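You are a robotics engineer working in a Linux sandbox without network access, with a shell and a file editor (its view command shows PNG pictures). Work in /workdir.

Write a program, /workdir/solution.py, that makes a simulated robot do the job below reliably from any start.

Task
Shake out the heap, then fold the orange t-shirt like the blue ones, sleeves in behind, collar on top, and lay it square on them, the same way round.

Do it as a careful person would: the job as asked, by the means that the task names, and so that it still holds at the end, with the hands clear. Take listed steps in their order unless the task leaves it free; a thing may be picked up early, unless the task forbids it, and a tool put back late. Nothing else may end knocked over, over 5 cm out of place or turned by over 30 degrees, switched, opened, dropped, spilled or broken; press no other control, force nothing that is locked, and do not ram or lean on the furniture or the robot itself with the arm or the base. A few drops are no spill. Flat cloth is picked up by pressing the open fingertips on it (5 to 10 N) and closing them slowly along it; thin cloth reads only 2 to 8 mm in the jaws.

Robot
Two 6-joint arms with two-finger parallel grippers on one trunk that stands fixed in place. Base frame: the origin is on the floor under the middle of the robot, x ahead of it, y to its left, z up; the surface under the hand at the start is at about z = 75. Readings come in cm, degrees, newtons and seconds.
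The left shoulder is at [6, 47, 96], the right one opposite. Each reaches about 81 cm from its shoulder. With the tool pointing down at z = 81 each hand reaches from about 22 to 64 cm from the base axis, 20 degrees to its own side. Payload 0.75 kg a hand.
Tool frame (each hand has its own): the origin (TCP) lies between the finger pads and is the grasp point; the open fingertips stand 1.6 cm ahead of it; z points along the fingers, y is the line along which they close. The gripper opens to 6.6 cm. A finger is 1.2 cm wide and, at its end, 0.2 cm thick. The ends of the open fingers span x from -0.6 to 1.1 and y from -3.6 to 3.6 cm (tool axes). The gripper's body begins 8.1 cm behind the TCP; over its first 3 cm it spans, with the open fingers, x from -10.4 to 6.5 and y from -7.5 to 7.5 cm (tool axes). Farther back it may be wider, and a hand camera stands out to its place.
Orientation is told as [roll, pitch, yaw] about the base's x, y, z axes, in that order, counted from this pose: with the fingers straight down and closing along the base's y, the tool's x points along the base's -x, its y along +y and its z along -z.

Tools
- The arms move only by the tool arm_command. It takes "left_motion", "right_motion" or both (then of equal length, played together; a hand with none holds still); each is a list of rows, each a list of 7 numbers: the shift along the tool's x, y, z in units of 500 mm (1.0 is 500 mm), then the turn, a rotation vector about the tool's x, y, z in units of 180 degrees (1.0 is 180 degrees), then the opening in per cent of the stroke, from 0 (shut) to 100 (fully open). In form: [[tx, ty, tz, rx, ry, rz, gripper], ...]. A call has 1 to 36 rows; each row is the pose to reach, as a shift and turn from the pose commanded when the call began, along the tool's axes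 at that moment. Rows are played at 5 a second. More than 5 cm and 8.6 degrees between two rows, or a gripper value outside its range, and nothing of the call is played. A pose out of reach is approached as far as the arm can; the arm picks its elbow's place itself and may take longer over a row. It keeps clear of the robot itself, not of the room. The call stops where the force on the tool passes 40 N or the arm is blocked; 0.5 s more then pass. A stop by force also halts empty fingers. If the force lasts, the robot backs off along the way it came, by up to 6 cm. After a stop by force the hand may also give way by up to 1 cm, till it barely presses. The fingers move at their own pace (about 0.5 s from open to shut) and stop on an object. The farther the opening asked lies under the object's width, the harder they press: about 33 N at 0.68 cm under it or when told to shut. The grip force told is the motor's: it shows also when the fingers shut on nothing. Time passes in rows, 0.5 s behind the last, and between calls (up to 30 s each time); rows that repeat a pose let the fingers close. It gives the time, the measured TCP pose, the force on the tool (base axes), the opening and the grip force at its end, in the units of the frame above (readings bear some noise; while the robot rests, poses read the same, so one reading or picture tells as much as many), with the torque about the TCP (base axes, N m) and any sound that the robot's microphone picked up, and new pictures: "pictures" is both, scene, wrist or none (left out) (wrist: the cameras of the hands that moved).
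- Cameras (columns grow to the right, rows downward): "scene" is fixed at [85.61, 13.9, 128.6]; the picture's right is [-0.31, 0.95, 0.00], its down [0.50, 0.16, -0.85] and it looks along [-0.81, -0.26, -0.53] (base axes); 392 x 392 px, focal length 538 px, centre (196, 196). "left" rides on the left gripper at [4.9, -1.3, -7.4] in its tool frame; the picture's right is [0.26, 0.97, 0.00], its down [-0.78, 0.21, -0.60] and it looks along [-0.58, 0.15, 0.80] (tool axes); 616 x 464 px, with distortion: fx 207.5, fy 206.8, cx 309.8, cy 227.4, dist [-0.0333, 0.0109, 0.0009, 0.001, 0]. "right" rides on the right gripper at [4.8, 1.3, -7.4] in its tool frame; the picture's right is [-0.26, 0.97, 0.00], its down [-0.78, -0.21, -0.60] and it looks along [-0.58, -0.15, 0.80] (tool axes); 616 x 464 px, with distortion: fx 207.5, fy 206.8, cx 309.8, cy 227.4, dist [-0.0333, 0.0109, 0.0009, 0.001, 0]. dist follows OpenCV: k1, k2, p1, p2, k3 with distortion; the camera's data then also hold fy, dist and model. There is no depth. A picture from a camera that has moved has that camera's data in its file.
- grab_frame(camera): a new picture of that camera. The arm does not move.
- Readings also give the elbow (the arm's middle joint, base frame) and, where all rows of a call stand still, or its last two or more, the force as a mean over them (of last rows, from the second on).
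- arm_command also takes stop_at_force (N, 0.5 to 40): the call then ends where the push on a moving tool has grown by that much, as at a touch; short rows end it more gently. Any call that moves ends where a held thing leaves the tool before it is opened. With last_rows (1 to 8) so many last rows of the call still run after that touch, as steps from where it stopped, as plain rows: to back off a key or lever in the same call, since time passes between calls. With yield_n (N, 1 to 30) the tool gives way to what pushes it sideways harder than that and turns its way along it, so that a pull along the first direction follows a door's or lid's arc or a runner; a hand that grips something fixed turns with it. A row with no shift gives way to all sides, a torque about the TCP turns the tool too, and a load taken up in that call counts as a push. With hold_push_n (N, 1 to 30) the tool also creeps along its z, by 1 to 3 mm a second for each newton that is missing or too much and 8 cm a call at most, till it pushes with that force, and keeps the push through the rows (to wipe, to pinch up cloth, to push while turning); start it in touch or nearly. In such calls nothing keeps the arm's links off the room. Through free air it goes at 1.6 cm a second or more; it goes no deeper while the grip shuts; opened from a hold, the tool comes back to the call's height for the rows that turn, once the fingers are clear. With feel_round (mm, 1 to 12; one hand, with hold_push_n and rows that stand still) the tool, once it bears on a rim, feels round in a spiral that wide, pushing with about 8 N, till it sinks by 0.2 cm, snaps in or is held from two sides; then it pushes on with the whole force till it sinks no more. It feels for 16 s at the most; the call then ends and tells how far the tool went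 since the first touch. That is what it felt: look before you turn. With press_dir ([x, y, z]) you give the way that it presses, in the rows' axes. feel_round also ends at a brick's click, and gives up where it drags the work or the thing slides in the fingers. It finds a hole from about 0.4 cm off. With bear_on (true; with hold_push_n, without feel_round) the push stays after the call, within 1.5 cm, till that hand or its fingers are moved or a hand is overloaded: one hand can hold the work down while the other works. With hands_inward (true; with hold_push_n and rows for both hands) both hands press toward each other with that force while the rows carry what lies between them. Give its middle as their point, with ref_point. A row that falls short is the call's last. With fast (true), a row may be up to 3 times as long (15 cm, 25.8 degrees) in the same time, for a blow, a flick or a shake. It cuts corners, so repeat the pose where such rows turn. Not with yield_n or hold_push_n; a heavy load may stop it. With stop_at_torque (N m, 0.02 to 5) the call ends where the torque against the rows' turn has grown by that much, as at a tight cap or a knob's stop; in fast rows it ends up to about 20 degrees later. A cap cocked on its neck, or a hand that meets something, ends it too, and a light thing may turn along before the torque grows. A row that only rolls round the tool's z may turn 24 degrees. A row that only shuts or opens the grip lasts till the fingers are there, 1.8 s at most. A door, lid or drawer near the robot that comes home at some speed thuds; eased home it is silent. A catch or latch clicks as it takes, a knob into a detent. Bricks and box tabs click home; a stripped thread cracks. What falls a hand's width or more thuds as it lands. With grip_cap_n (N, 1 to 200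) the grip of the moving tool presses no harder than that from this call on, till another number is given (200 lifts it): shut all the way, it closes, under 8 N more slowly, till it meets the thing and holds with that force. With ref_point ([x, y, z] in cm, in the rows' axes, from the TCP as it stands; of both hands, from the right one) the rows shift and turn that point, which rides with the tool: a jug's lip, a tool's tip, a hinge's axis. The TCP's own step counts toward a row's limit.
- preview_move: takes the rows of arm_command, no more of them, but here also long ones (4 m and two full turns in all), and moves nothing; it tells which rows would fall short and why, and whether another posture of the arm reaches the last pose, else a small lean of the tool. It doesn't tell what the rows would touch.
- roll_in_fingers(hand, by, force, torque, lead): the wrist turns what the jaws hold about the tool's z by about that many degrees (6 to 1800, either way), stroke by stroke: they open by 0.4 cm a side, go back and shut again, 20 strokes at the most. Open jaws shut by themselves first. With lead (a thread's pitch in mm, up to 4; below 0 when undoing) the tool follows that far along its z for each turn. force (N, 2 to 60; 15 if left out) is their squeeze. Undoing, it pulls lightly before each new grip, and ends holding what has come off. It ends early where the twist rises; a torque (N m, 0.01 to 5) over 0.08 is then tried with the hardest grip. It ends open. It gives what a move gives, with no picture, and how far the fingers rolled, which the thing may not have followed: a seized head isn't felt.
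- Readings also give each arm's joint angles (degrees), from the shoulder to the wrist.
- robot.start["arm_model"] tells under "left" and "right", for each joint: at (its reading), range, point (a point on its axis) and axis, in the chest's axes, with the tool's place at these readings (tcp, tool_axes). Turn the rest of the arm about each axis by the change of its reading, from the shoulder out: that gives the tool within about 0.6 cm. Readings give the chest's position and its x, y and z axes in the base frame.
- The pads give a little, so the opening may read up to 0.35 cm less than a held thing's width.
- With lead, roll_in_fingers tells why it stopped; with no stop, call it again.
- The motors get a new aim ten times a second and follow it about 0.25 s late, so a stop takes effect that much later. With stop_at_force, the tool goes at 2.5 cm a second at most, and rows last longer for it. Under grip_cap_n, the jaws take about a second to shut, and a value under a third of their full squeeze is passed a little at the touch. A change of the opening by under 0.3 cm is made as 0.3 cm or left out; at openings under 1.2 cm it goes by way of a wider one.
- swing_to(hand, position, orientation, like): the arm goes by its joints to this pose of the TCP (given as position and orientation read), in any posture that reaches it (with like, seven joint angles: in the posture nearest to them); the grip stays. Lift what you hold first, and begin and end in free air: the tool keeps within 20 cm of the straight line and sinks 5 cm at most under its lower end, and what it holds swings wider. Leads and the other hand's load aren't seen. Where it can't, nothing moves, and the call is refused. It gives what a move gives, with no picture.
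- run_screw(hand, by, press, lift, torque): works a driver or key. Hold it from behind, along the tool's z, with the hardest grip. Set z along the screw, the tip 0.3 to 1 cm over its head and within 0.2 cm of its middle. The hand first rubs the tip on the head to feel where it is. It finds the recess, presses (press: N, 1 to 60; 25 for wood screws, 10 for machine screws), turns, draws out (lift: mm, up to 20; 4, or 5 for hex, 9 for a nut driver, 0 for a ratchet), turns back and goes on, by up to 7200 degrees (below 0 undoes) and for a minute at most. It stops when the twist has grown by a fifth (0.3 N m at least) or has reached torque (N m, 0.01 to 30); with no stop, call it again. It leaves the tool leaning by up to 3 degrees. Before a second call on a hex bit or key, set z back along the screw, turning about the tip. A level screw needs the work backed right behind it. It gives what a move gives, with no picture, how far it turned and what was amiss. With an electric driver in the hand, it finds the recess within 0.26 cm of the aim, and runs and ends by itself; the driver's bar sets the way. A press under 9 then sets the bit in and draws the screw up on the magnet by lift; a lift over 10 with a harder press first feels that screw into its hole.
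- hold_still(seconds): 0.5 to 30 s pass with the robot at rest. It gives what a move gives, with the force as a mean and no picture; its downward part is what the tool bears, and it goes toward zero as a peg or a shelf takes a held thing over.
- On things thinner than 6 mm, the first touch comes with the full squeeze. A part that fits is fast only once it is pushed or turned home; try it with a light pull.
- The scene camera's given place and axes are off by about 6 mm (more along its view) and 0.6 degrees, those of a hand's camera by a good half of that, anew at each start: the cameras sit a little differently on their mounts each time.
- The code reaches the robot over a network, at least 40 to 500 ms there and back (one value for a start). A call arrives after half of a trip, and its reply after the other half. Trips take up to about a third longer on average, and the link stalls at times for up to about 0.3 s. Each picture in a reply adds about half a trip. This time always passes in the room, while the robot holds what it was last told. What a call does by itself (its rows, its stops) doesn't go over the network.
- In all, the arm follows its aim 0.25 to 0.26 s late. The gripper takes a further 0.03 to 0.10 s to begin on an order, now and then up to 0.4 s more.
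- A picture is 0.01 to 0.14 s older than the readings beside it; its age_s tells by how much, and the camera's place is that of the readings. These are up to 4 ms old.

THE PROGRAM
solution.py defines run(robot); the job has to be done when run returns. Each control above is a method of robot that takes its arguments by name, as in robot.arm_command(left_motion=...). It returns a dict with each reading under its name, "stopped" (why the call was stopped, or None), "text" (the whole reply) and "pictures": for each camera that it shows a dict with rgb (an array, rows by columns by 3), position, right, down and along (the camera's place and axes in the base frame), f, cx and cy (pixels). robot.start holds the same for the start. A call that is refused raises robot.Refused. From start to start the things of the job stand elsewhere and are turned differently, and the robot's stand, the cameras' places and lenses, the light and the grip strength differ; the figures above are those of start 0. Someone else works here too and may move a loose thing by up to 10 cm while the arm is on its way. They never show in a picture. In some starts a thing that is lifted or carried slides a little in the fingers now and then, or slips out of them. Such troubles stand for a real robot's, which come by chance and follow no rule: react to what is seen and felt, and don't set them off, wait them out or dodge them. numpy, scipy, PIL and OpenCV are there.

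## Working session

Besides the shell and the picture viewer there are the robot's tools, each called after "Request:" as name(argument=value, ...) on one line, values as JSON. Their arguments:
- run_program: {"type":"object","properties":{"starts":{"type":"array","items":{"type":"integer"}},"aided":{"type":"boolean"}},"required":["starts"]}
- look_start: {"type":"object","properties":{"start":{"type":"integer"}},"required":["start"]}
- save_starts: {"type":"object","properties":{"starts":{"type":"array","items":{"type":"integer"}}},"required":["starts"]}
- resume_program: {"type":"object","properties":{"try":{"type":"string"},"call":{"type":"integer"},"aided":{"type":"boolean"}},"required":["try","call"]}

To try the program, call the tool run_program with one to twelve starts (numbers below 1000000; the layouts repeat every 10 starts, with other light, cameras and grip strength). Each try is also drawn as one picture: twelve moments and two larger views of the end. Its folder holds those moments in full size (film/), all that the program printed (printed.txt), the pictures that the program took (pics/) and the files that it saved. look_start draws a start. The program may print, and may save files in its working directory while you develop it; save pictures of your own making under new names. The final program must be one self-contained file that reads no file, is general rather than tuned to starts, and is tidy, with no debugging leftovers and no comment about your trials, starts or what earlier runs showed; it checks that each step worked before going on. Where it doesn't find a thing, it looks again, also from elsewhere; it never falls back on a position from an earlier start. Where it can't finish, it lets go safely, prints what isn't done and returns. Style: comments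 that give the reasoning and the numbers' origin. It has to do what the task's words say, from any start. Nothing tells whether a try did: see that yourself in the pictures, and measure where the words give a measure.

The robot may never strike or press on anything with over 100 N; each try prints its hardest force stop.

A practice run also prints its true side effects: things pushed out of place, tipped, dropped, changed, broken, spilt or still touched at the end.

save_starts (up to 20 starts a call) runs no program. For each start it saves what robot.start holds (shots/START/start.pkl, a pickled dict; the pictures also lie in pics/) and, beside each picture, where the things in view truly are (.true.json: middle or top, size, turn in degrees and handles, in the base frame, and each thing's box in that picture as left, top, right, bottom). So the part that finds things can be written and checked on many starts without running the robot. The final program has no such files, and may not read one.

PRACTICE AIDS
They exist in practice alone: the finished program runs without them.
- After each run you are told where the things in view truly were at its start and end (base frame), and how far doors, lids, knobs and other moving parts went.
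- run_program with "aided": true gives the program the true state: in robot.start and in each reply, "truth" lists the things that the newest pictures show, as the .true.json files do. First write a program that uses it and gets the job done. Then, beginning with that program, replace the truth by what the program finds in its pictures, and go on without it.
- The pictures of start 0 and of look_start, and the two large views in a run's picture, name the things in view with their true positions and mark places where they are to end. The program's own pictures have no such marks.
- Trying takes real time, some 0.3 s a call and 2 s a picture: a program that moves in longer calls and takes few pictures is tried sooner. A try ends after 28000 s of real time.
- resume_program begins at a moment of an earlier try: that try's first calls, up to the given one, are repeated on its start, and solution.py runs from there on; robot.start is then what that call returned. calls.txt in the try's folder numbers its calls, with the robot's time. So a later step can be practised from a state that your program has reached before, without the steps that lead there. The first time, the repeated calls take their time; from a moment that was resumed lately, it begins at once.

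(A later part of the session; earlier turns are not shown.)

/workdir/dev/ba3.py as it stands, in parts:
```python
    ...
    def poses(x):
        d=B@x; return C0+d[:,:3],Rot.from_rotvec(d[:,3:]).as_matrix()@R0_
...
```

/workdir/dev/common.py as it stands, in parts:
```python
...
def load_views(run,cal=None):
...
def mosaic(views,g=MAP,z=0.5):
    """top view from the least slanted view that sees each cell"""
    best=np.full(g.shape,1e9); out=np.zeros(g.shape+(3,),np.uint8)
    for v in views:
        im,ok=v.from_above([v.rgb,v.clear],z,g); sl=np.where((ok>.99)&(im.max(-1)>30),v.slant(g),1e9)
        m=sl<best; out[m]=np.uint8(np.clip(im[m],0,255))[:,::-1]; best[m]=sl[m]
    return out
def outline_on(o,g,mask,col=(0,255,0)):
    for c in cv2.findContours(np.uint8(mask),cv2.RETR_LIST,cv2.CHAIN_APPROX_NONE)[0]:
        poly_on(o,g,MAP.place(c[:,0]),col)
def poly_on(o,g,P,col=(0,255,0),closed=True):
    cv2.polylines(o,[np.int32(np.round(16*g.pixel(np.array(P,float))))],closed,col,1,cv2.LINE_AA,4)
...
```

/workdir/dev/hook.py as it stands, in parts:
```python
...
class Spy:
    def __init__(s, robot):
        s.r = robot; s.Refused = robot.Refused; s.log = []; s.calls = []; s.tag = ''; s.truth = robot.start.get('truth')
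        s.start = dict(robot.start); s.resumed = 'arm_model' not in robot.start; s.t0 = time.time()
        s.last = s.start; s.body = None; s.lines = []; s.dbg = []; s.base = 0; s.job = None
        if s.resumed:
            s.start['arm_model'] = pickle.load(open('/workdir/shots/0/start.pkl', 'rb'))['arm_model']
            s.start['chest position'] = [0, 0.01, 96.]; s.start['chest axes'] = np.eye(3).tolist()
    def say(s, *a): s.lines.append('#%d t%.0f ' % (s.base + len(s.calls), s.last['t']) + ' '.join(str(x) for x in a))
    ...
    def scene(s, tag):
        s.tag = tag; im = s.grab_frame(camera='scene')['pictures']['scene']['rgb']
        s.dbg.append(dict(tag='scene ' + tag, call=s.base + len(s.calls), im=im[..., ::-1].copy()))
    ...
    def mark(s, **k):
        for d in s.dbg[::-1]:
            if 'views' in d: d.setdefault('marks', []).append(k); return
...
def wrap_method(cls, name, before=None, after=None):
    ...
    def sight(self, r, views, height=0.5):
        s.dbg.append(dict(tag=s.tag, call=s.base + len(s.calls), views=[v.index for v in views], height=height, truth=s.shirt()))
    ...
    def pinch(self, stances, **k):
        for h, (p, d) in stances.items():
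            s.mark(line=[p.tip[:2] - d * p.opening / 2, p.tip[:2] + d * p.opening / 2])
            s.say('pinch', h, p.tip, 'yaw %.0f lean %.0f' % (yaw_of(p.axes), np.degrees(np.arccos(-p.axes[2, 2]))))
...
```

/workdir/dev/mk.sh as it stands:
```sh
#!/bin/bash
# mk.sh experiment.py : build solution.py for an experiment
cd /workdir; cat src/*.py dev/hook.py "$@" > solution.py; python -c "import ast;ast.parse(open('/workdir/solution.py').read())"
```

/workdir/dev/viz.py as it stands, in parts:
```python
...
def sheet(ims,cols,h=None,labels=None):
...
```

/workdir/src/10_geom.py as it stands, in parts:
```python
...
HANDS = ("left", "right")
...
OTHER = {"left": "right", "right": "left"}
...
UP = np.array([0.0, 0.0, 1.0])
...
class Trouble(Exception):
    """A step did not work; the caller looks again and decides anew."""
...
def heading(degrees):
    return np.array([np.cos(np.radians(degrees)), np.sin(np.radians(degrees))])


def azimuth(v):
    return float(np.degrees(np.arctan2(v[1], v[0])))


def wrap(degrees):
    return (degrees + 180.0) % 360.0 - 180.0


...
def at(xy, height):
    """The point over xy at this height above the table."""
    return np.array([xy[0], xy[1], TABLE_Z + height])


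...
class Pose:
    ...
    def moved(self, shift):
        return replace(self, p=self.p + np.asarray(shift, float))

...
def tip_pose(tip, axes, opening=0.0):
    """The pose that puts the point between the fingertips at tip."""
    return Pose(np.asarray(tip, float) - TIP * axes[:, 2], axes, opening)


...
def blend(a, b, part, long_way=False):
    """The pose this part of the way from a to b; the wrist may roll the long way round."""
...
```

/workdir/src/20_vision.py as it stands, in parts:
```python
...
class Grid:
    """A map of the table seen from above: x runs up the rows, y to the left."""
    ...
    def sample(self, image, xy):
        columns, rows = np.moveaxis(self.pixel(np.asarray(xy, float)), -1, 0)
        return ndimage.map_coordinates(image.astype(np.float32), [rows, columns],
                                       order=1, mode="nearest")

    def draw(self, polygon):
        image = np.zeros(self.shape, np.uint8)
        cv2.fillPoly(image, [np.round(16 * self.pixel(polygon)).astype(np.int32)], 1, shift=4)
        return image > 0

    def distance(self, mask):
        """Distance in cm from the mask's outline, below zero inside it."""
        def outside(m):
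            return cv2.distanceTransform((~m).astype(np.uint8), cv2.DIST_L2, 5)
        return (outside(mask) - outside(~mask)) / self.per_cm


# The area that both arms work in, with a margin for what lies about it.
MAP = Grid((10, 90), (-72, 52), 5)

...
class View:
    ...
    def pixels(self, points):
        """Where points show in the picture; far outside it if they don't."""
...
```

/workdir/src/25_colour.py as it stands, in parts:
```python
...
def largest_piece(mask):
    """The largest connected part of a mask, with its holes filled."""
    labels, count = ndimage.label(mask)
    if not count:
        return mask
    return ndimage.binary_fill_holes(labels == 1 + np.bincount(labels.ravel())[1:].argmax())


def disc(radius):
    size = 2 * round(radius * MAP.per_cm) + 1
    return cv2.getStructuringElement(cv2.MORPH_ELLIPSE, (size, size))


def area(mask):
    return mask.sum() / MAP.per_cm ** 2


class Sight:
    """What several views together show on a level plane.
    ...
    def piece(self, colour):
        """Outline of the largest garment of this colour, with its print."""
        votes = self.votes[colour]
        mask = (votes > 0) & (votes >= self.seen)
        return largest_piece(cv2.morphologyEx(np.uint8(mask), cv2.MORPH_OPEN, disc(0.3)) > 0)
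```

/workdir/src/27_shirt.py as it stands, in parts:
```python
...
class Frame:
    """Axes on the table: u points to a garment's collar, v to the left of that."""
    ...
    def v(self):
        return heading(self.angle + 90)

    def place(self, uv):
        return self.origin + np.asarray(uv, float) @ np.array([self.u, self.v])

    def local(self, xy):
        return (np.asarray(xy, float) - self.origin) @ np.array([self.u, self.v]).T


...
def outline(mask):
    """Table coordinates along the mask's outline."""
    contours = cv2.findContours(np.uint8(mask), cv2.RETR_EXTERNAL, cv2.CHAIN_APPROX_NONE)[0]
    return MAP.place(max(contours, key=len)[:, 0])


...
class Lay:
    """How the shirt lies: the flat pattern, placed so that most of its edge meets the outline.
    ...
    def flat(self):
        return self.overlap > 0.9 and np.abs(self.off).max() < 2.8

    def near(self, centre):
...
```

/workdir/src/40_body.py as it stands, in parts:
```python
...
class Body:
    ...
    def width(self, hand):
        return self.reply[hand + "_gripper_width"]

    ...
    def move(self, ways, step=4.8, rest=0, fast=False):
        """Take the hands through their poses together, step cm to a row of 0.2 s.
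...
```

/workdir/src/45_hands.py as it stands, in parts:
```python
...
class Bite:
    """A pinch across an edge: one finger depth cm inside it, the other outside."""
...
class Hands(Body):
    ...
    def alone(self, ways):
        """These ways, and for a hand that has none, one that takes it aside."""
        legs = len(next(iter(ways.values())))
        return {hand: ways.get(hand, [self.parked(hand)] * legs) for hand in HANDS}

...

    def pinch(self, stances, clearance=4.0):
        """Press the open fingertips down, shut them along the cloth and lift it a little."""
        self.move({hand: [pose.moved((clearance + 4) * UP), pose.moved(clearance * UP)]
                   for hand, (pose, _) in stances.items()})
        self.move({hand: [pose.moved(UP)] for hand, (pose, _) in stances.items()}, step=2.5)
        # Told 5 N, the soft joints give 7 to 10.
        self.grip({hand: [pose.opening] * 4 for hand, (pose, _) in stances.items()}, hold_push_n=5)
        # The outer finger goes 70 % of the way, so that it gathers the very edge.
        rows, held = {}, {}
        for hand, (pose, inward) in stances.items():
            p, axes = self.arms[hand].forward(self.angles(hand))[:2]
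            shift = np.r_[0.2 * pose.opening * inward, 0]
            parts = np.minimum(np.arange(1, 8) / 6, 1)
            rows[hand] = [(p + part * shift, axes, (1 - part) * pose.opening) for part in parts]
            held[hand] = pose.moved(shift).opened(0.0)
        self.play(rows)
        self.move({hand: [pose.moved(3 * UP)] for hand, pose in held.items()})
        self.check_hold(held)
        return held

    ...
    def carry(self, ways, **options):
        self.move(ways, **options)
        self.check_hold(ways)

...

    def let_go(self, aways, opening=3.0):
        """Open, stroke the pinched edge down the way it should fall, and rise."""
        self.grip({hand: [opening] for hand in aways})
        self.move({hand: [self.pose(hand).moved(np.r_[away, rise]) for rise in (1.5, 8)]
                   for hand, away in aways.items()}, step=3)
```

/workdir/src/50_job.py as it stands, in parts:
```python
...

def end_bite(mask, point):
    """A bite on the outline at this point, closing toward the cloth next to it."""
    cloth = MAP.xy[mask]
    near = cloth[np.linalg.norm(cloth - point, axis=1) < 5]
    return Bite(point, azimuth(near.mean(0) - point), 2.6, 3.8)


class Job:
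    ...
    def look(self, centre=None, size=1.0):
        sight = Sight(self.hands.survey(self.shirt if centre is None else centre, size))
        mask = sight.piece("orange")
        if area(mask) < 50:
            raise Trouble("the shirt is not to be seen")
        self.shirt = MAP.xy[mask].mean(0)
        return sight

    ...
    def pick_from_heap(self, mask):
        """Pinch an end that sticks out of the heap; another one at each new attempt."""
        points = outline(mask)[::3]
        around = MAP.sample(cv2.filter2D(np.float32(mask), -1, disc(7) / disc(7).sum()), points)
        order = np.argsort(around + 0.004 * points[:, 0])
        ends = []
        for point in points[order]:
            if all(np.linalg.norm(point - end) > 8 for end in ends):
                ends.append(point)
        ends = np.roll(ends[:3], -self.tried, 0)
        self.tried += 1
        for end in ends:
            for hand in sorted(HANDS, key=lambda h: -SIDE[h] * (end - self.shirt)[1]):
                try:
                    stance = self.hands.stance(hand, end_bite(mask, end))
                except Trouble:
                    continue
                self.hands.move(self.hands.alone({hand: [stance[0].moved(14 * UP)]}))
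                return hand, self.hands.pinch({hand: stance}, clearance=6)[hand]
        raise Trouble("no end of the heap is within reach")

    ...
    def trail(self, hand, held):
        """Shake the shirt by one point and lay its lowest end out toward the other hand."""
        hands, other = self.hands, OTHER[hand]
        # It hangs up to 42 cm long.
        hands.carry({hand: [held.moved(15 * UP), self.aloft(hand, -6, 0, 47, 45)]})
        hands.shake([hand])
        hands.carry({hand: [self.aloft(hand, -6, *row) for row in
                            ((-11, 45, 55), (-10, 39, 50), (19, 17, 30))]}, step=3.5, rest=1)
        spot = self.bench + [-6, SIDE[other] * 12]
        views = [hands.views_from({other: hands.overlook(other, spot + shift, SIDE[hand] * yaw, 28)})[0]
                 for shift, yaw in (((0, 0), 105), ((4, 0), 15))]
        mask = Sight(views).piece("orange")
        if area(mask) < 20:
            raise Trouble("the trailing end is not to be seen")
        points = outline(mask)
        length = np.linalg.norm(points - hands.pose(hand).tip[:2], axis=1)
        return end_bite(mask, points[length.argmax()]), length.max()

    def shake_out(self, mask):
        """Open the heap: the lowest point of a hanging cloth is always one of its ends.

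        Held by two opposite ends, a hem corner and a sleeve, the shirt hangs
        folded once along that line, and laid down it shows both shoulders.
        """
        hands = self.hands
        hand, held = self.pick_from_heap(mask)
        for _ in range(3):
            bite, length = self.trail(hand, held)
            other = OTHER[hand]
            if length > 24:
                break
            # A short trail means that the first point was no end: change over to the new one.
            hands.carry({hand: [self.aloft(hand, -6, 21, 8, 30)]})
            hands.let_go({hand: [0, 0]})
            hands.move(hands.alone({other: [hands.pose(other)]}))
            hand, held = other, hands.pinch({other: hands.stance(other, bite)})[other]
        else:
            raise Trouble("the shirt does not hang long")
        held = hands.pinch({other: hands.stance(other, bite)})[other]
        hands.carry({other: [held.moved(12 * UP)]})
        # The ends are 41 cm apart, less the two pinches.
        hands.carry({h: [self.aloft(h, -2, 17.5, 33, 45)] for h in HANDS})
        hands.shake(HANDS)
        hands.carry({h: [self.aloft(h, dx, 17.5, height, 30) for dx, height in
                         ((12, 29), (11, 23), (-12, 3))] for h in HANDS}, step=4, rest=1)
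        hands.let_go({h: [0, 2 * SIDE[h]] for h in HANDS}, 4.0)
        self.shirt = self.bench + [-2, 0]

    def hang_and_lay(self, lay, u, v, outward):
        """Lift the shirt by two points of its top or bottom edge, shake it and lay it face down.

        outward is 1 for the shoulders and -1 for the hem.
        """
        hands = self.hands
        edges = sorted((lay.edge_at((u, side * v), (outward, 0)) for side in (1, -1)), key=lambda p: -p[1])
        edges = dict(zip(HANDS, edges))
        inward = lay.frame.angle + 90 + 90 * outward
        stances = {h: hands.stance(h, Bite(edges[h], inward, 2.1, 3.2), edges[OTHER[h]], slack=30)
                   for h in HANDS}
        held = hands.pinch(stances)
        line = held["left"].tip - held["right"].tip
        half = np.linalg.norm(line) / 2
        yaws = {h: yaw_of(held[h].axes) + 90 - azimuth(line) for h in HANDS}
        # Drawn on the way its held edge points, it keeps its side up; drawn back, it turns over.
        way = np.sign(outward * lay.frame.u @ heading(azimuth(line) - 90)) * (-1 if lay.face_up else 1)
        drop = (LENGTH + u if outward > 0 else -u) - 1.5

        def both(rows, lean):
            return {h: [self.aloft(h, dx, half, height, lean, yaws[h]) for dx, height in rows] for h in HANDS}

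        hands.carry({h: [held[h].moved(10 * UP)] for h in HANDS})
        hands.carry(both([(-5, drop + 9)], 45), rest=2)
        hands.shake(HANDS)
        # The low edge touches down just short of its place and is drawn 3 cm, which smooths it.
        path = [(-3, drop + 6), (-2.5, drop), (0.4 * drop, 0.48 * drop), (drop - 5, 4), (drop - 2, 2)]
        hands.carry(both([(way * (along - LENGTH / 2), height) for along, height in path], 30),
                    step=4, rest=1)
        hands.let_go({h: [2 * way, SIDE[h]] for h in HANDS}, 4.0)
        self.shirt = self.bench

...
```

```bash
cd /workdir && python - <<'E'
p='/workdir/src/27_shirt.py'; s=open(p).read()
s=s.replace('''        return self.overlap > 0.9 and np.abs(self.off).max() < 2.8
''','''        """The body has to match closely; the sleeves are tubes and may droop a little."""
        sleeve = np.abs(self.EDGE[:, 1]) > 12.5
        return (self.overlap > 0.89 and np.abs(self.off[~sleeve]).max() < 2.2
                and np.abs(self.off[sleeve]).max() < 4.0)
''')
open(p,'w').write(s)
p='/workdir/src/45_hands.py'; s=open(p).read()
s=s.replace('''    def let_go(self, aways''','''    def turn_over(self, held, ends, apex):
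        """Carry pinched edges over in an arc to their end poses.

        The arc is lower than a half circle, so the fold rolls and nothing is dragged.
        """
        ways = {hand: [] for hand in held}
        for part in np.arange(1, 7) / 6:
            along = (part + (1 - np.cos(np.pi * part)) / 2) / 2
            for hand, way in ways.items():
                pose = blend(held[hand].moved(2 * UP), ends[hand], along)
                way.append(pose.moved((apex - 2) * np.sin(np.pi * part) * UP))
        self.carry(ways, step=3, rest=1)

    def let_go(self, aways''')
s=s.replace('''    def pinch(self, stances, clearance=4.0):
        """Press the open fingertips down, shut them along the cloth and lift it a little."""
        self.move({hand: [pose.moved((clearance + 4) * UP), pose.moved(clearance * UP)]
                   for hand, (pose, _) in stances.items()})
''','''    def pinch(self, stances, clearance=4.0, alone=False):
        """Press the open fingertips down, shut them along the cloth and lift it a little."""
        ways = {hand: [pose.moved((clearance + 5) * UP), pose.moved(clearance * UP)]
                for hand, (pose, _) in stances.items()}
        self.move(self.alone(ways) if alone else ways)
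''').replace("hold_push_n=5)","hold_push_n=6)").replace("# Told 5 N, the soft joints give 7 to 10.","# Told 6 N, the soft joints give 7 to 10.")
open(p,'w').write(s)
p='/workdir/src/50_job.py'; s=open(p).read()
s=s.replace('''                self.hands.move(self.hands.alone({hand: [stance[0].moved(14 * UP)]}))
                return hand, self.hands.pinch({hand: stance}, clearance=6)[hand]
''','''                return hand, self.hands.pinch({hand: stance}, clearance=7, alone=True)[hand]
''')
s=s.replace('''            hands.move(hands.alone({other: [hands.pose(other)]}))
            hand, held = other, hands.pinch({other: hands.stance(other, bite)})[other]
''','''            hand, held = other, hands.pinch({other: hands.stance(other, bite)}, alone=True)[other]
''')
s=s.replace('''        return end_bite(mask, points[length.argmax()]), length.max()
''','''        # A sleeve may lie aside, a little shorter than the shoulder; its tip is the sharper.
        tip = points[(length - 25 * bluntness(mask, points, 5)).argmax()]
        return end_bite(mask, tip), length.max()
''')
s=s.replace('''        around = MAP.sample(cv2.filter2D(np.float32(mask), -1, disc(7) / disc(7).sum()), points)
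        order = np.argsort(around + 0.004 * points[:, 0])
''','''        order = np.argsort(bluntness(mask, points, 7) + 0.004 * points[:, 0])
''')
s=s.replace('''def end_bite(''','''def bluntness(mask, points, radius):
    """The share of cloth in a disc round each point: a half on an edge, a quarter at a corner."""
    return MAP.sample(cv2.filter2D(np.float32(mask), -1, disc(radius) / disc(radius).sum()), points)


def end_bite(''')
s=s.replace("(drop - 5, 4), (drop - 2, 2)]","(drop - 3.5, 4), (drop - 0.5, 1.5)]").replace("path = [(-3, drop + 6), (-2.5, drop), (0.4 * drop, 0.48 * drop),","path = [(-2, drop + 6), (-1.5, drop), (0.45 * drop, 0.48 * drop),")
s=s.replace("Bite(edges[h], inward, 2.1, 3.2), edges[OTHER[h]], slack=30)","Bite(edges[h], inward, 2.3, 3.5), edges[OTHER[h]])")
s+='''
    # ------------------------------------------------------------ folding

    def fold_in(self, frame, side, edge, end, apex):
        """Take a point of one side's edge over to end; both are (u, v) in the shirt's axes."""
        hands, inward = self.hands, frame.angle - 90 * side
        hand = "left" if side * frame.v[1] > 0 else "right"
        stance = hands.stance(hand, Bite(frame.place(edge), inward, 2.5, 3.5))
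        held = hands.pinch({hand: stance}, alone=True)
        hands.turn_over(held, {hand: tip_pose(at(frame.place(end), 2), held[hand].axes)}, apex)
        hands.let_go({hand: 1.5 * heading(inward)}, 2.0)

    def fold_sides(self, lay, half):
        """Fold sleeves and sides onto the back, to a strip of this half width."""
        frame = lay.frame
        points = frame.local(outline(lay.mask))
        for side in (1, -1):
            tip = points[(side * points[:, 1] - 0.1 * points[:, 0]).argmax()]
            reach = (side * tip[1] + 20.3) / 2
            self.fold_in(frame, side, tip, (-9.3, side * (2 * half + 3.2 - reach)), 9)
        points = frame.local(outline(self.look(self.bench).piece("orange")))
        for side in (1, -1):
            low = points[(points[:, 0] < -27) & (points[:, 0] > -31)]
            edge = low[(side * low[:, 1]).argmax()]
            if side * edge[1] > half + 0.5:
                self.fold_in(frame, side, edge, (edge[0], side * (2 * half + 1.2 - 12.4)), 4)
        return self.look(self.bench)
'''
open(p,'w').write(s)
E
cat >> dev/hook.py <<'E'
def profile(s, frame, mask):
    P = frame.local(MAP.xy[mask]); out = []
    for u in (-4, -9, -14, -19, -24, -29, -32):
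        q = P[np.abs(P[:, 0] - u) < 0.3, 1]
        out.append('%.1f/%.1f' % (q.max(), q.min()) if len(q) else '-')
    s.say('profile', *out, 'u %.1f..%.1f' % (P[:, 0].min(), P[:, 0].max()))
    s.mark(poly=frame.place([(0, 8.1), (0, -8.1), (-33.5, -8.1), (-33.5, 8.1)]))
E
cat > dev/y2.py <<'E'
RESUME=('023_start11',77)
def experiment(s,job):
    lay=Lay(job.look(job.bench))
    job.frame=np.r_[lay.frame.origin,lay.frame.angle]
    S=job.fold_sides(lay,8.0); profile(s,lay.frame,S.piece('orange'))
E
dev/mk.sh dev/y2.py; tail -3 runs/023_start11/calls.txt | cut -c1-100
```

```text
75 149.4 s arm_command
76 149.8 s grab_frame
77 150.5 s grab_frame
```

Request:
resume_program(try="023_start11", call=77, aided=true)

```text
start 11: the program ran to its end; ended at 151 s after 0 calls; force stops 0; side effects: none; picture: runs/024_start11/film.png
truly, at the start (base frame, cm): orange t-shirt middle [41.1, -3.7, 77.1], its own corners (two of the hem, then the upper outer ends) [[35.8, -12.2, 75.2], [40.7, -10.2, 77.1], [51.2, -10.7, 75.3], [36.5, 5.1, 75.1]], the middle of its top edge [50.1, -5.7, 75.8], 27% lying open; folded blue t-shirt middle [42.7, -41.8, 78.0], turned -88.0 degrees; folded blue t-shirt middle [42.5, -42.6, 76.0], turned -91.0 degrees; test button middle [65.0, 12.0, 77.0], slid to -0.0 (shut 0.0, open 0.3); screwdriver middle [59.2, 26.3, 75.8], turned -70.0 degrees; battery tester middle [69.0, 12.0, 76.5], turned -90.0 degrees
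truly, at the end (base frame, cm): orange t-shirt middle [42.0, -1.5, 75.5], its own corners (two of the hem, then the upper outer ends) [[24.0, -13.5, 76.4], [26.0, 11.5, 75.6], [49.5, 17.3, 75.7], [48.9, -20.7, 75.2]], the middle of its top edge [57.8, -1.0, 75.2], 94% lying open; screwdriver middle [59.2, 26.3, 75.8], turned -70.0 degrees; test button middle [65.0, 12.0, 77.0], slid to -0.0 (shut 0.0, open 0.3)
truly, parts that move: test button slides from 0 (shut) to 3 (open) mm: -0 at the start, -0 to -0 on the way, -0 at the end; green box lid turns from 0 (shut) to 115 (open) degrees: -0 at the start, -0 to -0 on the way, -0 at the end
FAILED TypeError("unsupported operand type(s) for +: 'NoneType' and 'float'")
real 0 s, robot 150 s, 0 calls, 0 pictures
```

```bash
cd /workdir; d=$(ls -d runs/* | tail -1); grep -v "> " $d/log.txt | cut -c1-150; python dev/dbg.py $(basename $d) "D" 3 11 "(19,22)"
```

```text
#0 t150 FAILED lution.py", line 1162, in run
    try: experiment(s, job)
         ~~~~~~~~~~^^^^^^^^
  File "solution.py", line 1175, in experiment
    lay=Lay(job.look(job.bench))
            ~~~~~~~~^^^^^^^^^^^
  File "solution.py", line 914, in look
    sight = Sight(self.hands.survey(self.shirt if centre is None else centre, size))
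                  ~~~~~~~~~~~~~~~~~^^^^^^^^^^^^^^^^^^^^^^^^^^^^^^^^^^^^^^^^^^^^^^^^
  File "solution.py", line 760, in survey
    views += self.views_from({hand: self.overlook(hand, centre + size * np.array(shift), yaw)
                                                        ~~~~~~~^~~~~~~~~~~~~~~~~~~~~~~~
TypeError: unsupported operand type(s) for +: 'NoneType' and 'float'
Traceback (most recent call last):
  File "/workdir/dev/dbg.py", line 32, in <module>
    cv2.imwrite('/workdir/pics/a.png',sheet(ims,int(sys.argv[3]),labels=lab)); print(len(ims))
                                      ~~~~~^^^^^^^^^^^^^^^^^^^^^^^^^^^^^^^^^
  File "/workdir/dev/viz.py", line 29, in sheet
    H=max(i.shape[0] for i in ims); W=max(i.shape[1] for i in ims)
ValueError: max() iterable argument is empty
```

View /workdir/pics/a.png

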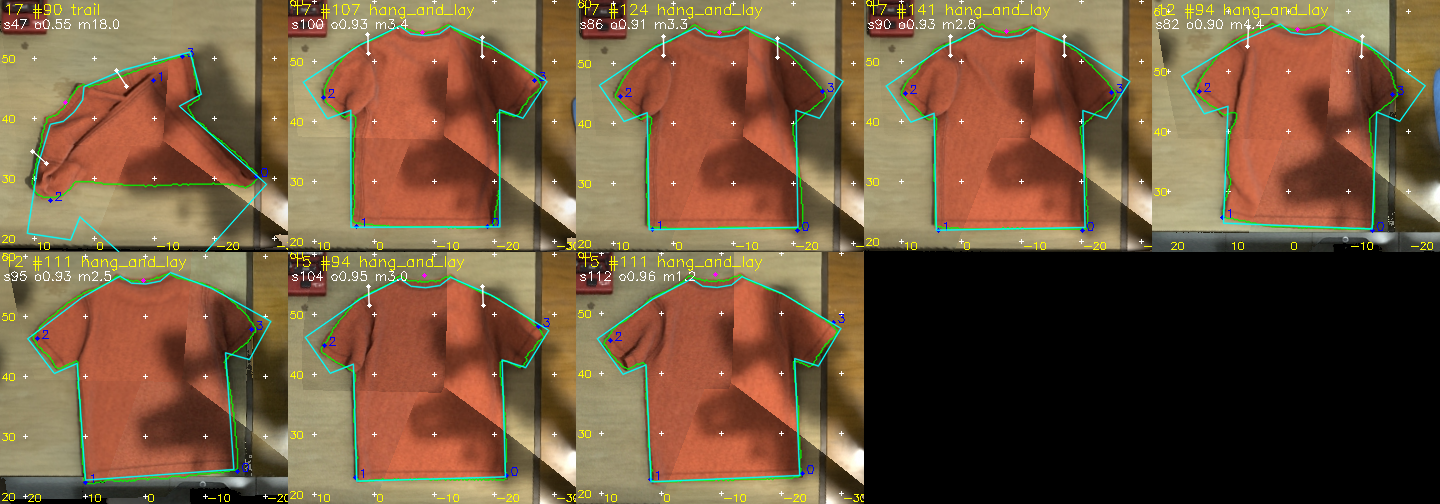

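```bash
cd /workdir && sed -i "s/^    if s.resumed:\n        d, s.base/X/" dev/hook.py && python - <<'E'
p='/workdir/dev/hook.py'; s=open(p).read()
s=s.replace('''    if s.resumed:
        d, s.base = RESUME''','''    if RESUME:
        d, s.base = RESUME''')
open(p,'w').write(s)
E
dev/mk.sh dev/y2.py; wc -l src/* | tail -12; cat > dev/last.sh <<'E'
#!/bin/bash
# last.sh selector cols scale window : log and picture of the newest run
cd /workdir; rm -f pics/a.png; d=$(ls -d runs/* | tail -1); echo $d; grep -v "> \|pinch [lr]" $d/log.txt | sed 's/F \[[^]]*\] //g' | cut -c1-170; python dev/dbg.py $(basename $d) "$@"
E
chmod +x dev/last.sh
```

```text
  199 src/10_geom.py
   95 src/20_vision.py
   70 src/25_colour.py
  142 src/27_shirt.py
   91 src/30_calib.py
   96 src/40_body.py
  155 src/45_hands.py
  221 src/50_job.py
 1069 total
```

Request:
resume_program(try="023_start11", call=77, aided=true)

```text
start 11: the program ran to its end; ended at 242 s after 50 calls; force stops 0; side effects: none; picture: runs/025_start11/film.png
truly, at the start (base frame, cm): orange t-shirt middle [41.1, -3.7, 77.1], its own corners (two of the hem, then the upper outer ends) [[35.8, -12.2, 75.2], [40.7, -10.2, 77.1], [51.2, -10.7, 75.3], [36.5, 5.1, 75.1]], the middle of its top edge [50.1, -5.7, 75.8], 27% lying open; folded blue t-shirt middle [42.7, -41.8, 78.0], turned -88.0 degrees; folded blue t-shirt middle [42.5, -42.6, 76.0], turned -91.0 degrees; test button middle [65.0, 12.0, 77.0], slid to -0.0 (shut 0.0, open 0.3); screwdriver middle [59.2, 26.3, 75.8], turned -70.0 degrees; battery tester middle [69.0, 12.0, 76.5], turned -90.0 degrees
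truly, at the end (base frame, cm): orange t-shirt middle [40.9, -2.4, 75.8], its own corners (two of the hem, then the upper outer ends) [[24.5, -3.5, 75.8], [24.6, 2.4, 77.2], [47.6, -6.7, 76.7], [47.9, -1.3, 77.3]], the middle of its top edge [56.7, -1.9, 75.2], 53% lying open; folded blue t-shirt middle [42.7, -41.8, 78.0], turned -88.0 degrees; screwdriver middle [59.2, 26.3, 75.8], turned -70.0 degrees; test button middle [65.0, 12.0, 77.0], slid to -0.0 (shut 0.0, open 0.3)
truly, parts that move: test button slides from 0 (shut) to 3 (open) mm: -0 at the start, -0 to -0 on the way, -0 at the end; green box lid turns from 0 (shut) to 115 (open) degrees: -0 at the start, -0 to -0 on the way, -0 at the end
real 160 s, robot 241 s, 50 calls, 12 pictures
```

```bash
cd /workdir; dev/last.sh D 3 11 "(19,22)"
```

```text
runs/025_start11
#83 t158 lay at [57.9 -1.7] angle -2 score 100 overlap 0.94 worst 1.4 up 0 sh 1 hem 1 open 0.94
#88 t170 pinched | l tip [47.1 17.2 75.4] w 0.31
#89 t174 let go | l tip [49.1 -2.2 78.8] w 0.31
#96 t187 pinched | r tip [ 47.2 -19.4  75.9] w 0.27
#97 t191 let go | r tip [48.8 -0.6 78.3] w 0.26
#110 t213 pinched | l tip [26.8  8.7 76.1] w 0.41
#111 t216 let go | l tip [27.5  3.7 78.2] w 0.40
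#118 t228 pinched | r tip [ 26.4 -10.1  76.3] w 0.35
#119 t231 let go | r tip [27.  -5.4 78. ] w 0.35
#127 t241 profile 6.6/-7.6 7.0/-8.6 7.1/-8.5 7.2/-8.4 7.4/-8.2 7.5/-7.5 7.4/-7.4 u -35.3..-0.6
3
```

View /workdir/pics/a.png

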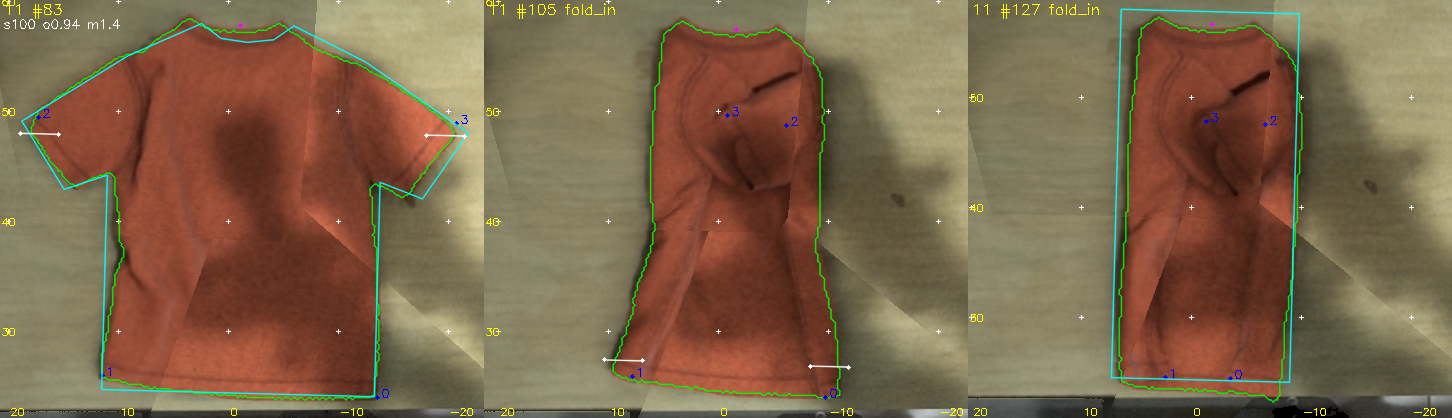

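```bash
cd /workdir && cat >> src/50_job.py <<'E'

    def fold_half(self, frame, mask, apex=12):
        """Lay the shoulders over onto the hem, the collar's tips 2 cm past it."""
        hands = self.hands
        points = frame.local(MAP.xy[mask])
        upper = points[(points[:, 0] < -4) & (points[:, 0] > -16), 1]
        middle, half = (upper.max() + upper.min()) / 2, np.ptp(upper) / 2
        top, hem = points[:, 0].max(), points[np.abs(points[:, 1] - middle) < 5, 0].min()
        edges, ends = {}, {}
        for side in (1, -1):
            hand = "left" if side * frame.v[1] > 0 else "right"
            v = middle + side * (half - 1.7)
            u = points[np.abs(points[:, 1] - v) < 0.3, 0].max()
            edges[hand] = frame.place((u, v))
            ends[hand] = frame.place((hem - 2 + (top - u) + 2.5, v))
        stances, lands = {}, {}
        for hand in HANDS:
            bite = Bite(edges[hand], frame.angle + 180, 4.2, 5.2)
            stances[hand] = hands.stance(hand, bite, edges[OTHER[hand]])
            lands[hand] = hands.stance(hand, Bite(ends[hand], frame.angle, 0, 0), ends[OTHER[hand]], 3)[0]
        hands.turn_over(hands.pinch(stances), lands, apex)
        hands.let_go({hand: -1.5 * frame.u for hand in HANDS}, 2.5)
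E
cat > dev/y3.py <<'E'
RESUME=('025_start11',127)
def experiment(s,job):
    F=Frame(job.frame[:2],job.frame[2])
    m=job.look(job.bench).piece('orange')
    wrap_method(Hands,'turn_over',after=lambda *a:s.scene('over'))
    job.fold_half(F,m); job.look(job.bench-[8,0],0.6); s.scene('half')
E
dev/mk.sh dev/y3.py
```

```text
(no output)
```

Request:
resume_program(try="025_start11", call=127, aided=true)

```text
start 11: the program ran to its end; ended at 279 s after 22 calls; force stops 0; side effects: none; picture: runs/026_start11/film.png
truly, at the start (base frame, cm): orange t-shirt middle [41.1, -3.7, 77.1], its own corners (two of the hem, then the upper outer ends) [[35.8, -12.2, 75.2], [40.7, -10.2, 77.1], [51.2, -10.7, 75.3], [36.5, 5.1, 75.1]], the middle of its top edge [50.1, -5.7, 75.8], 27% lying open; folded blue t-shirt middle [42.7, -41.8, 78.0], turned -88.0 degrees; folded blue t-shirt middle [42.5, -42.6, 76.0], turned -91.0 degrees; test button middle [65.0, 12.0, 77.0], slid to -0.0 (shut 0.0, open 0.3); screwdriver middle [59.2, 26.3, 75.8], turned -70.0 degrees; battery tester middle [69.0, 12.0, 76.5], turned -90.0 degrees
truly, at the end (base frame, cm): orange t-shirt middle [30.3, -2.4, 76.2], its own corners (two of the hem, then the upper outer ends) [[26.3, -3.2, 76.0], [26.7, 4.1, 75.9], [28.2, -6.3, 76.9], [25.5, -1.9, 75.7]], the middle of its top edge [21.3, -1.3, 72.9], 33% lying open
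truly, parts that move: test button slides from 0 (shut) to 3 (open) mm: -0 at the start, -0 to -0 on the way, -0 at the end; green box lid turns from 0 (shut) to 115 (open) degrees: -0 at the start, -0 to -0 on the way, -0 at the end
real 80 s, robot 277 s, 22 calls, 10 pictures
```

```bash
cd /workdir; dev/last.sh D 4 11 "(19,17)"; grep "pinch [lr]" runs/026*/log.txt
```

```text
runs/026_start11
#138 t260 pinched | l tip [53.6  3.9 76.2] w 0.35 | r tip [51.  -8.7 76.1] w 0.42
#140 t265 let go | l tip [24.6  4.6 79.4] w 0.35 | r tip [26.3 -8.  79. ] w 0.42
4
#133 t250 pinch left [55.4  3.8 75. ] yaw -92 lean 35
#133 t250 pinch right [52.8 -8.6 75. ] yaw 88 lean 30
```

View /workdir/pics/a.png

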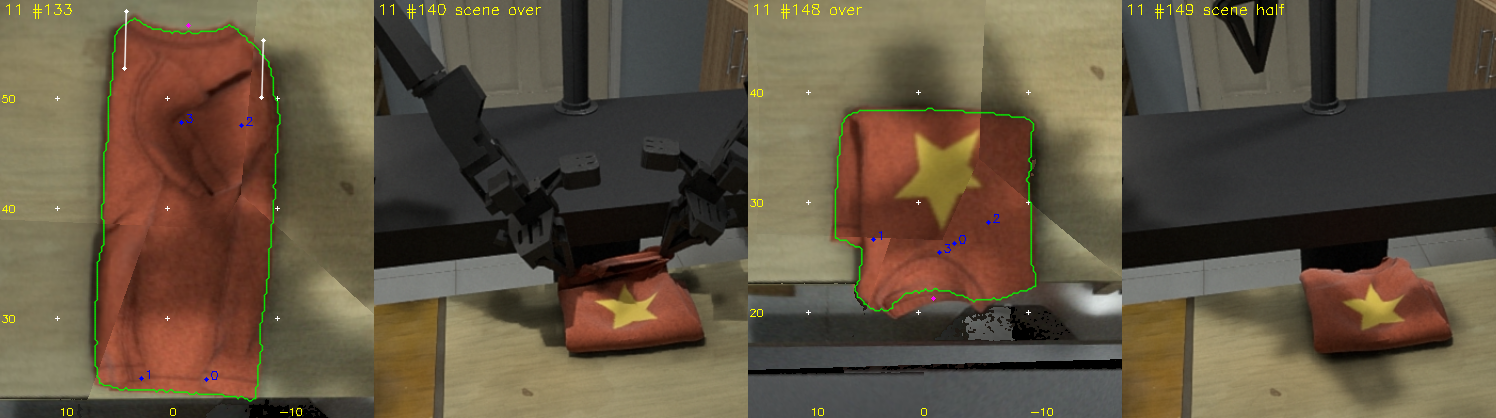

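```bash
cd /workdir && cat > src/28_packet.py <<'E'


class Packet:
    """A folded shirt that lies face up: its height, its axes and its outline.

    The print lies next to the fold, so it tells which end has the collar. The
    views agree on it only at its true height, which gives that height.
    """

    def __init__(self, views, colour, heights):
        sights = [Sight(views, height) for height in heights]
        prints = [sight.print_on(colour) for sight in sights]
        best = int(np.argmax([area(mask) for mask in prints]))
        if area(prints[best]) < 10:
            raise Trouble(f"no print shows on the {colour} shirt")
        self.top = heights[best]
        # Its edges are rounded, and stand out most 1 cm under the top.
        self.mask = Sight(views, self.top - 1).piece(colour)
        self.mask = ndimage.binary_fill_holes(self.mask | (MAP.distance(prints[best]) < 0.6))
        cloth, star = MAP.xy[self.mask], MAP.xy[prints[best]].mean(0)
        toward = azimuth(cloth.mean(0) - star)
        # Of all turns, the one in which the outline fills its box best.
        frames = [Frame(cloth.mean(0), toward + off) for off in np.arange(-40, 40)]
        frame = min(frames, key=lambda f: np.prod(np.diff(self.bounds(f), axis=0)))
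        low, high = self.bounds(frame)
        self.frame, self.size = Frame(frame.place((low + high) / 2), frame.angle), high - low
        self.star = self.frame.local(star)

    def bounds(self, frame):
        """Lower and upper (u, v) of the box round it, less bumps of 1 % of its area."""
        low, high = np.percentile(frame.local(MAP.xy[self.mask][::3]), [1, 99], axis=0)
        return np.array([low, high]) + np.outer([-0.02, 0.02], high - low)
E
python - <<'E'
p='/workdir/src/25_colour.py'; s=open(p).read()
s+='''
    def print_on(self, colour):
        """The yellow print: what all views call yellow within that garment's hull."""
        cloth = self.piece(colour)
        if not cloth.any():
            return cloth
        hull = MAP.draw(cv2.convexHull(np.float32(MAP.xy[cloth]))[:, 0])
        return largest_piece(hull & (self.seen > 0) & (self.votes["yellow"] >= self.seen))
'''
open(p,'w').write(s)
E
cat > dev/t11.py <<'E'
exec(open('/workdir/dev/common.py').read())
ims=[]
for s in range(10,20):
    V,log=load_views('022_start%d'%s); V=V[16:20]
    t=max([t for v in V for t in v.truth or [] if 'blue' in t['name']],key=lambda t:t['centre'][2])
    t0=time.time(); P=Packet(V,'blue',np.arange(2,8,0.5))
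    print(s,'top',P.top,'off',P.frame.origin-t['centre'][:2],'ang %.0f'%wrap(P.frame.angle-t['yaw']-90),P.size,'star',P.star,'%.1fs'%(time.time()-t0))
    c=np.round(P.frame.origin); g=Grid((c[0]-13,c[0]+13),(c[1]-13,c[1]+13),10); o=mosaic(V,g,P.top-1); outline_on(o,g,P.mask); outline_on(o,g,Sight(V,P.top).print_on('blue'),(0,0,255))
    poly_on(o,g,P.frame.place(P.size/2*[[1,1],[1,-1],[-1,-1],[-1,1]]),(255,255,0)); ims.append(o)
cv2.imwrite('/workdir/pics/a.png',sheet(ims,5))
E
python dev/t11.py
```

```text
10 top 3.5 off [0.25 0.01] ang -0 [16.81 15.9 ] star [-4.79  0.72] 1.9s
11 top 3.5 off [-0.2   0.52] ang -1 [16.82 16.19] star [-4.79  0.52] 1.9s
12 top 3.0 off [ 0.16 -0.16] ang -2 [17.05 16.86] star [-4.87  0.73] 1.8sTraceback (most recent call last):
  File "/workdir/dev/t11.py", line 6, in <module>
    t0=time.time(); P=Packet(V,'blue',np.arange(2,8,0.5))
                      ~~~~~~^^^^^^^^^^^^^^^^^^^^^^^^^^^^^
  File "/workdir/src/28_packet.py", line 15, in __init__
    raise Trouble(f"no print shows on the {colour} shirt")
Trouble: no print shows on the blue shirt
```

View /workdir/pics/a.png

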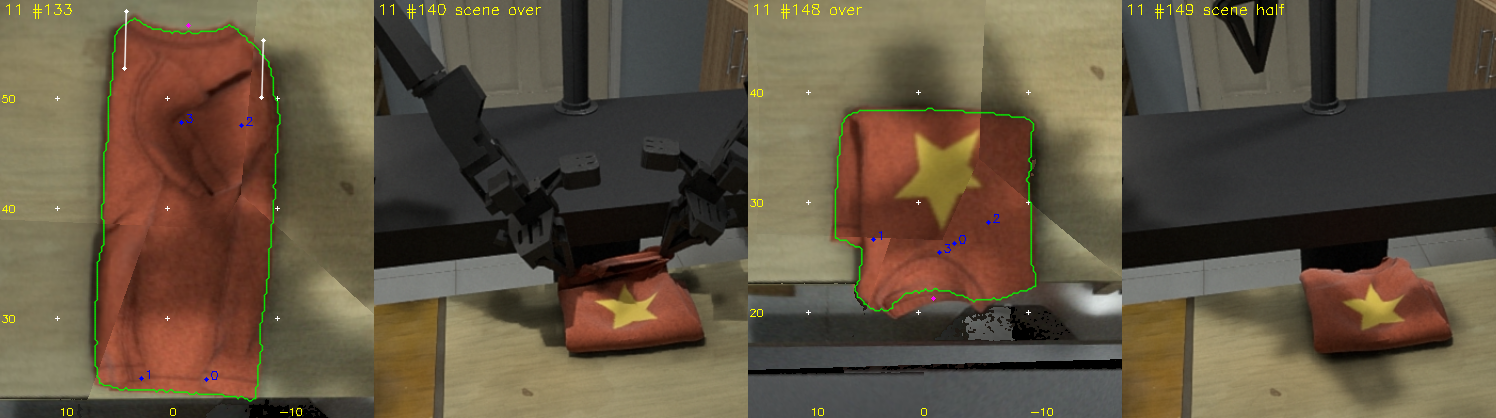

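```bash
cd /workdir && rm pics/a.png; cat > dev/t12.py <<'E'
exec(open('/workdir/dev/common.py').read())
for s in range(10,20):
    V,log=load_views('022_start%d'%s); V=V[16:20]
    t=max([t for v in V for t in v.truth or [] if 'blue' in t['name']],key=lambda t:t['centre'][2])
    F=Frame(np.array(t['centre'][:2]),t['yaw']+90); out=[]
    for v in V:
        for uv in ((-4.8,0.6),(3,4)):
            c,r=np.int32(v.pixels(at(F.place(uv),3.7)[None])[0])
            if 3<c<612 and 3<r<460 and v.clear[r,c]:
                m=v.rgb[r-2:r+3,c-2:c+3].reshape(-1,3).mean(0)+2; out.append('%.2f,%.2f,%d'%(np.log(m[0]/m[1]),np.log(m[2]/m[1]),m.max()))
    print(s,*out)
V,log=load_views('026_start11')
for v in V[5:9]:
    c,r=np.int32(v.pixels(at((33,-2.2),2.3)[None])[0])
    if 3<c<612 and 3<r<460 and v.clear[r,c]:
        m=v.rgb[r-2:r+3,c-2:c+3].reshape(-1,3).mean(0)+2; print('%.2f,%.2f,%d'%(np.log(m[0]/m[1]),np.log(m[2]/m[1]),m.max()))
E
python dev/t12.py
```

```text
10 0.12,-0.81,105 -0.46,0.41,63 0.12,-0.82,110 -0.44,0.42,68 0.12,-0.81,115 -0.47,0.41,69 0.13,-0.77,120 -0.43,0.39,74
11 0.11,-0.81,131 -0.38,0.37,92 0.11,-0.83,128 -0.42,0.36,76 0.10,-0.84,124 -0.43,0.35,75 0.11,-0.83,118 -0.42,0.36,97
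12 0.01,-0.61,245 -0.44,0.36,179 0.01,-0.61,235 -0.44,0.36,172 0.01,-0.61,231
13 0.12,-0.86,88 -0.37,0.37,115 0.12,-0.86,87 -0.37,0.37,102 0.13,-0.88,83 -0.37,0.38,92 0.12,-0.86,89 -0.36,0.37,112
14 0.02,-0.73,256 -0.39,0.36,129 0.06,-0.72,256 -0.41,0.38,96 0.06,-0.72,256 -0.38,0.38,131 0.09,-0.74,247 -0.42,0.38,84
15 0.14,-0.87,199 -0.34,0.31,142 0.14,-0.88,199 -0.34,0.31,150 0.14,-0.86,210 -0.34,0.32,148 0.14,-0.87,181 -0.35,0.32,133
16 0.09,-0.76,242 -0.38,0.36,158 0.09,-0.76,245 -0.39,0.36,163 0.09,-0.76,232
17 0.13,-0.82,232 -0.35,0.34,156 0.14,-0.84,207 -0.36,0.34,139 0.14,-0.84,216 -0.40,0.35,84 0.14,-0.83,224 -0.36,0.34,146
18 0.09,-0.77,221 -0.36,0.35,135 0.10,-0.77,206 0.10,-0.77,213 -0.37,0.35,133 0.10,-0.75,214
19 0.07,-0.77,235 -0.41,0.37,155 0.07,-0.77,212 -0.42,0.36,141 0.07,-0.77,224 -0.42,0.37,149 0.07,-0.76,236 -0.41,0.37,157
0.15,-0.92,134
0.13,-0.88,157
0.13,-0.88,167
0.12,-0.89,165
```

```bash
cd /workdir && sed -i 's/MAP = Grid((10, 90), (-72, 52), 5)/MAP = Grid((14, 72), (-72, 48), 5)/' src/20_vision.py && sed -i 's/"yellow": (b < -0.55) \& (r < 0.3)/"yellow": (b < -0.48) \& (r < 0.2)/' src/25_colour.py && python dev/t11.py
```

```text
10 top 3.5 off [0.21 0.03] ang -1 [16.9  15.91] star [-4.76  0.71] 1.3s
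11 top 3.5 off [-0.23  0.52] ang -1 [16.87 16.19] star [-4.77  0.53] 1.2s
12 top 3.0 off [ 0.18 -0.12] ang -3 [17.04 16.81] star [-4.93  0.57] 1.2s
13 top 3.5 off [-0.54  0.15] ang -1 [16.65 15.98] star [-4.87  0.65] 1.2s
14 top 3.5 off [-0.49 -0.32] ang -1 [16.69 15.74] star [-4.84  0.61] 1.3s
15 top 3.5 off [-0.9  -0.04] ang -3 [16.73 16.08] star [-4.89  0.4 ] 1.3s
16 top 3.0 off [-0.2  -0.29] ang -4 [16.88 16.85] star [-4.9  0.4] 1.3s
17 top 3.5 off [-0.13 -0.45] ang -2 [16.68 15.98] star [-4.86  0.43] 1.3s
18 top 3.5 off [ 0.68 -0.17] ang -1 [16.84 16.45] star [-4.8  0.7] 1.3s
19 top 3.5 off [ 0.21 -0.18] ang -1 [16.8  15.95] star [-4.98  0.56] 1.3s
```

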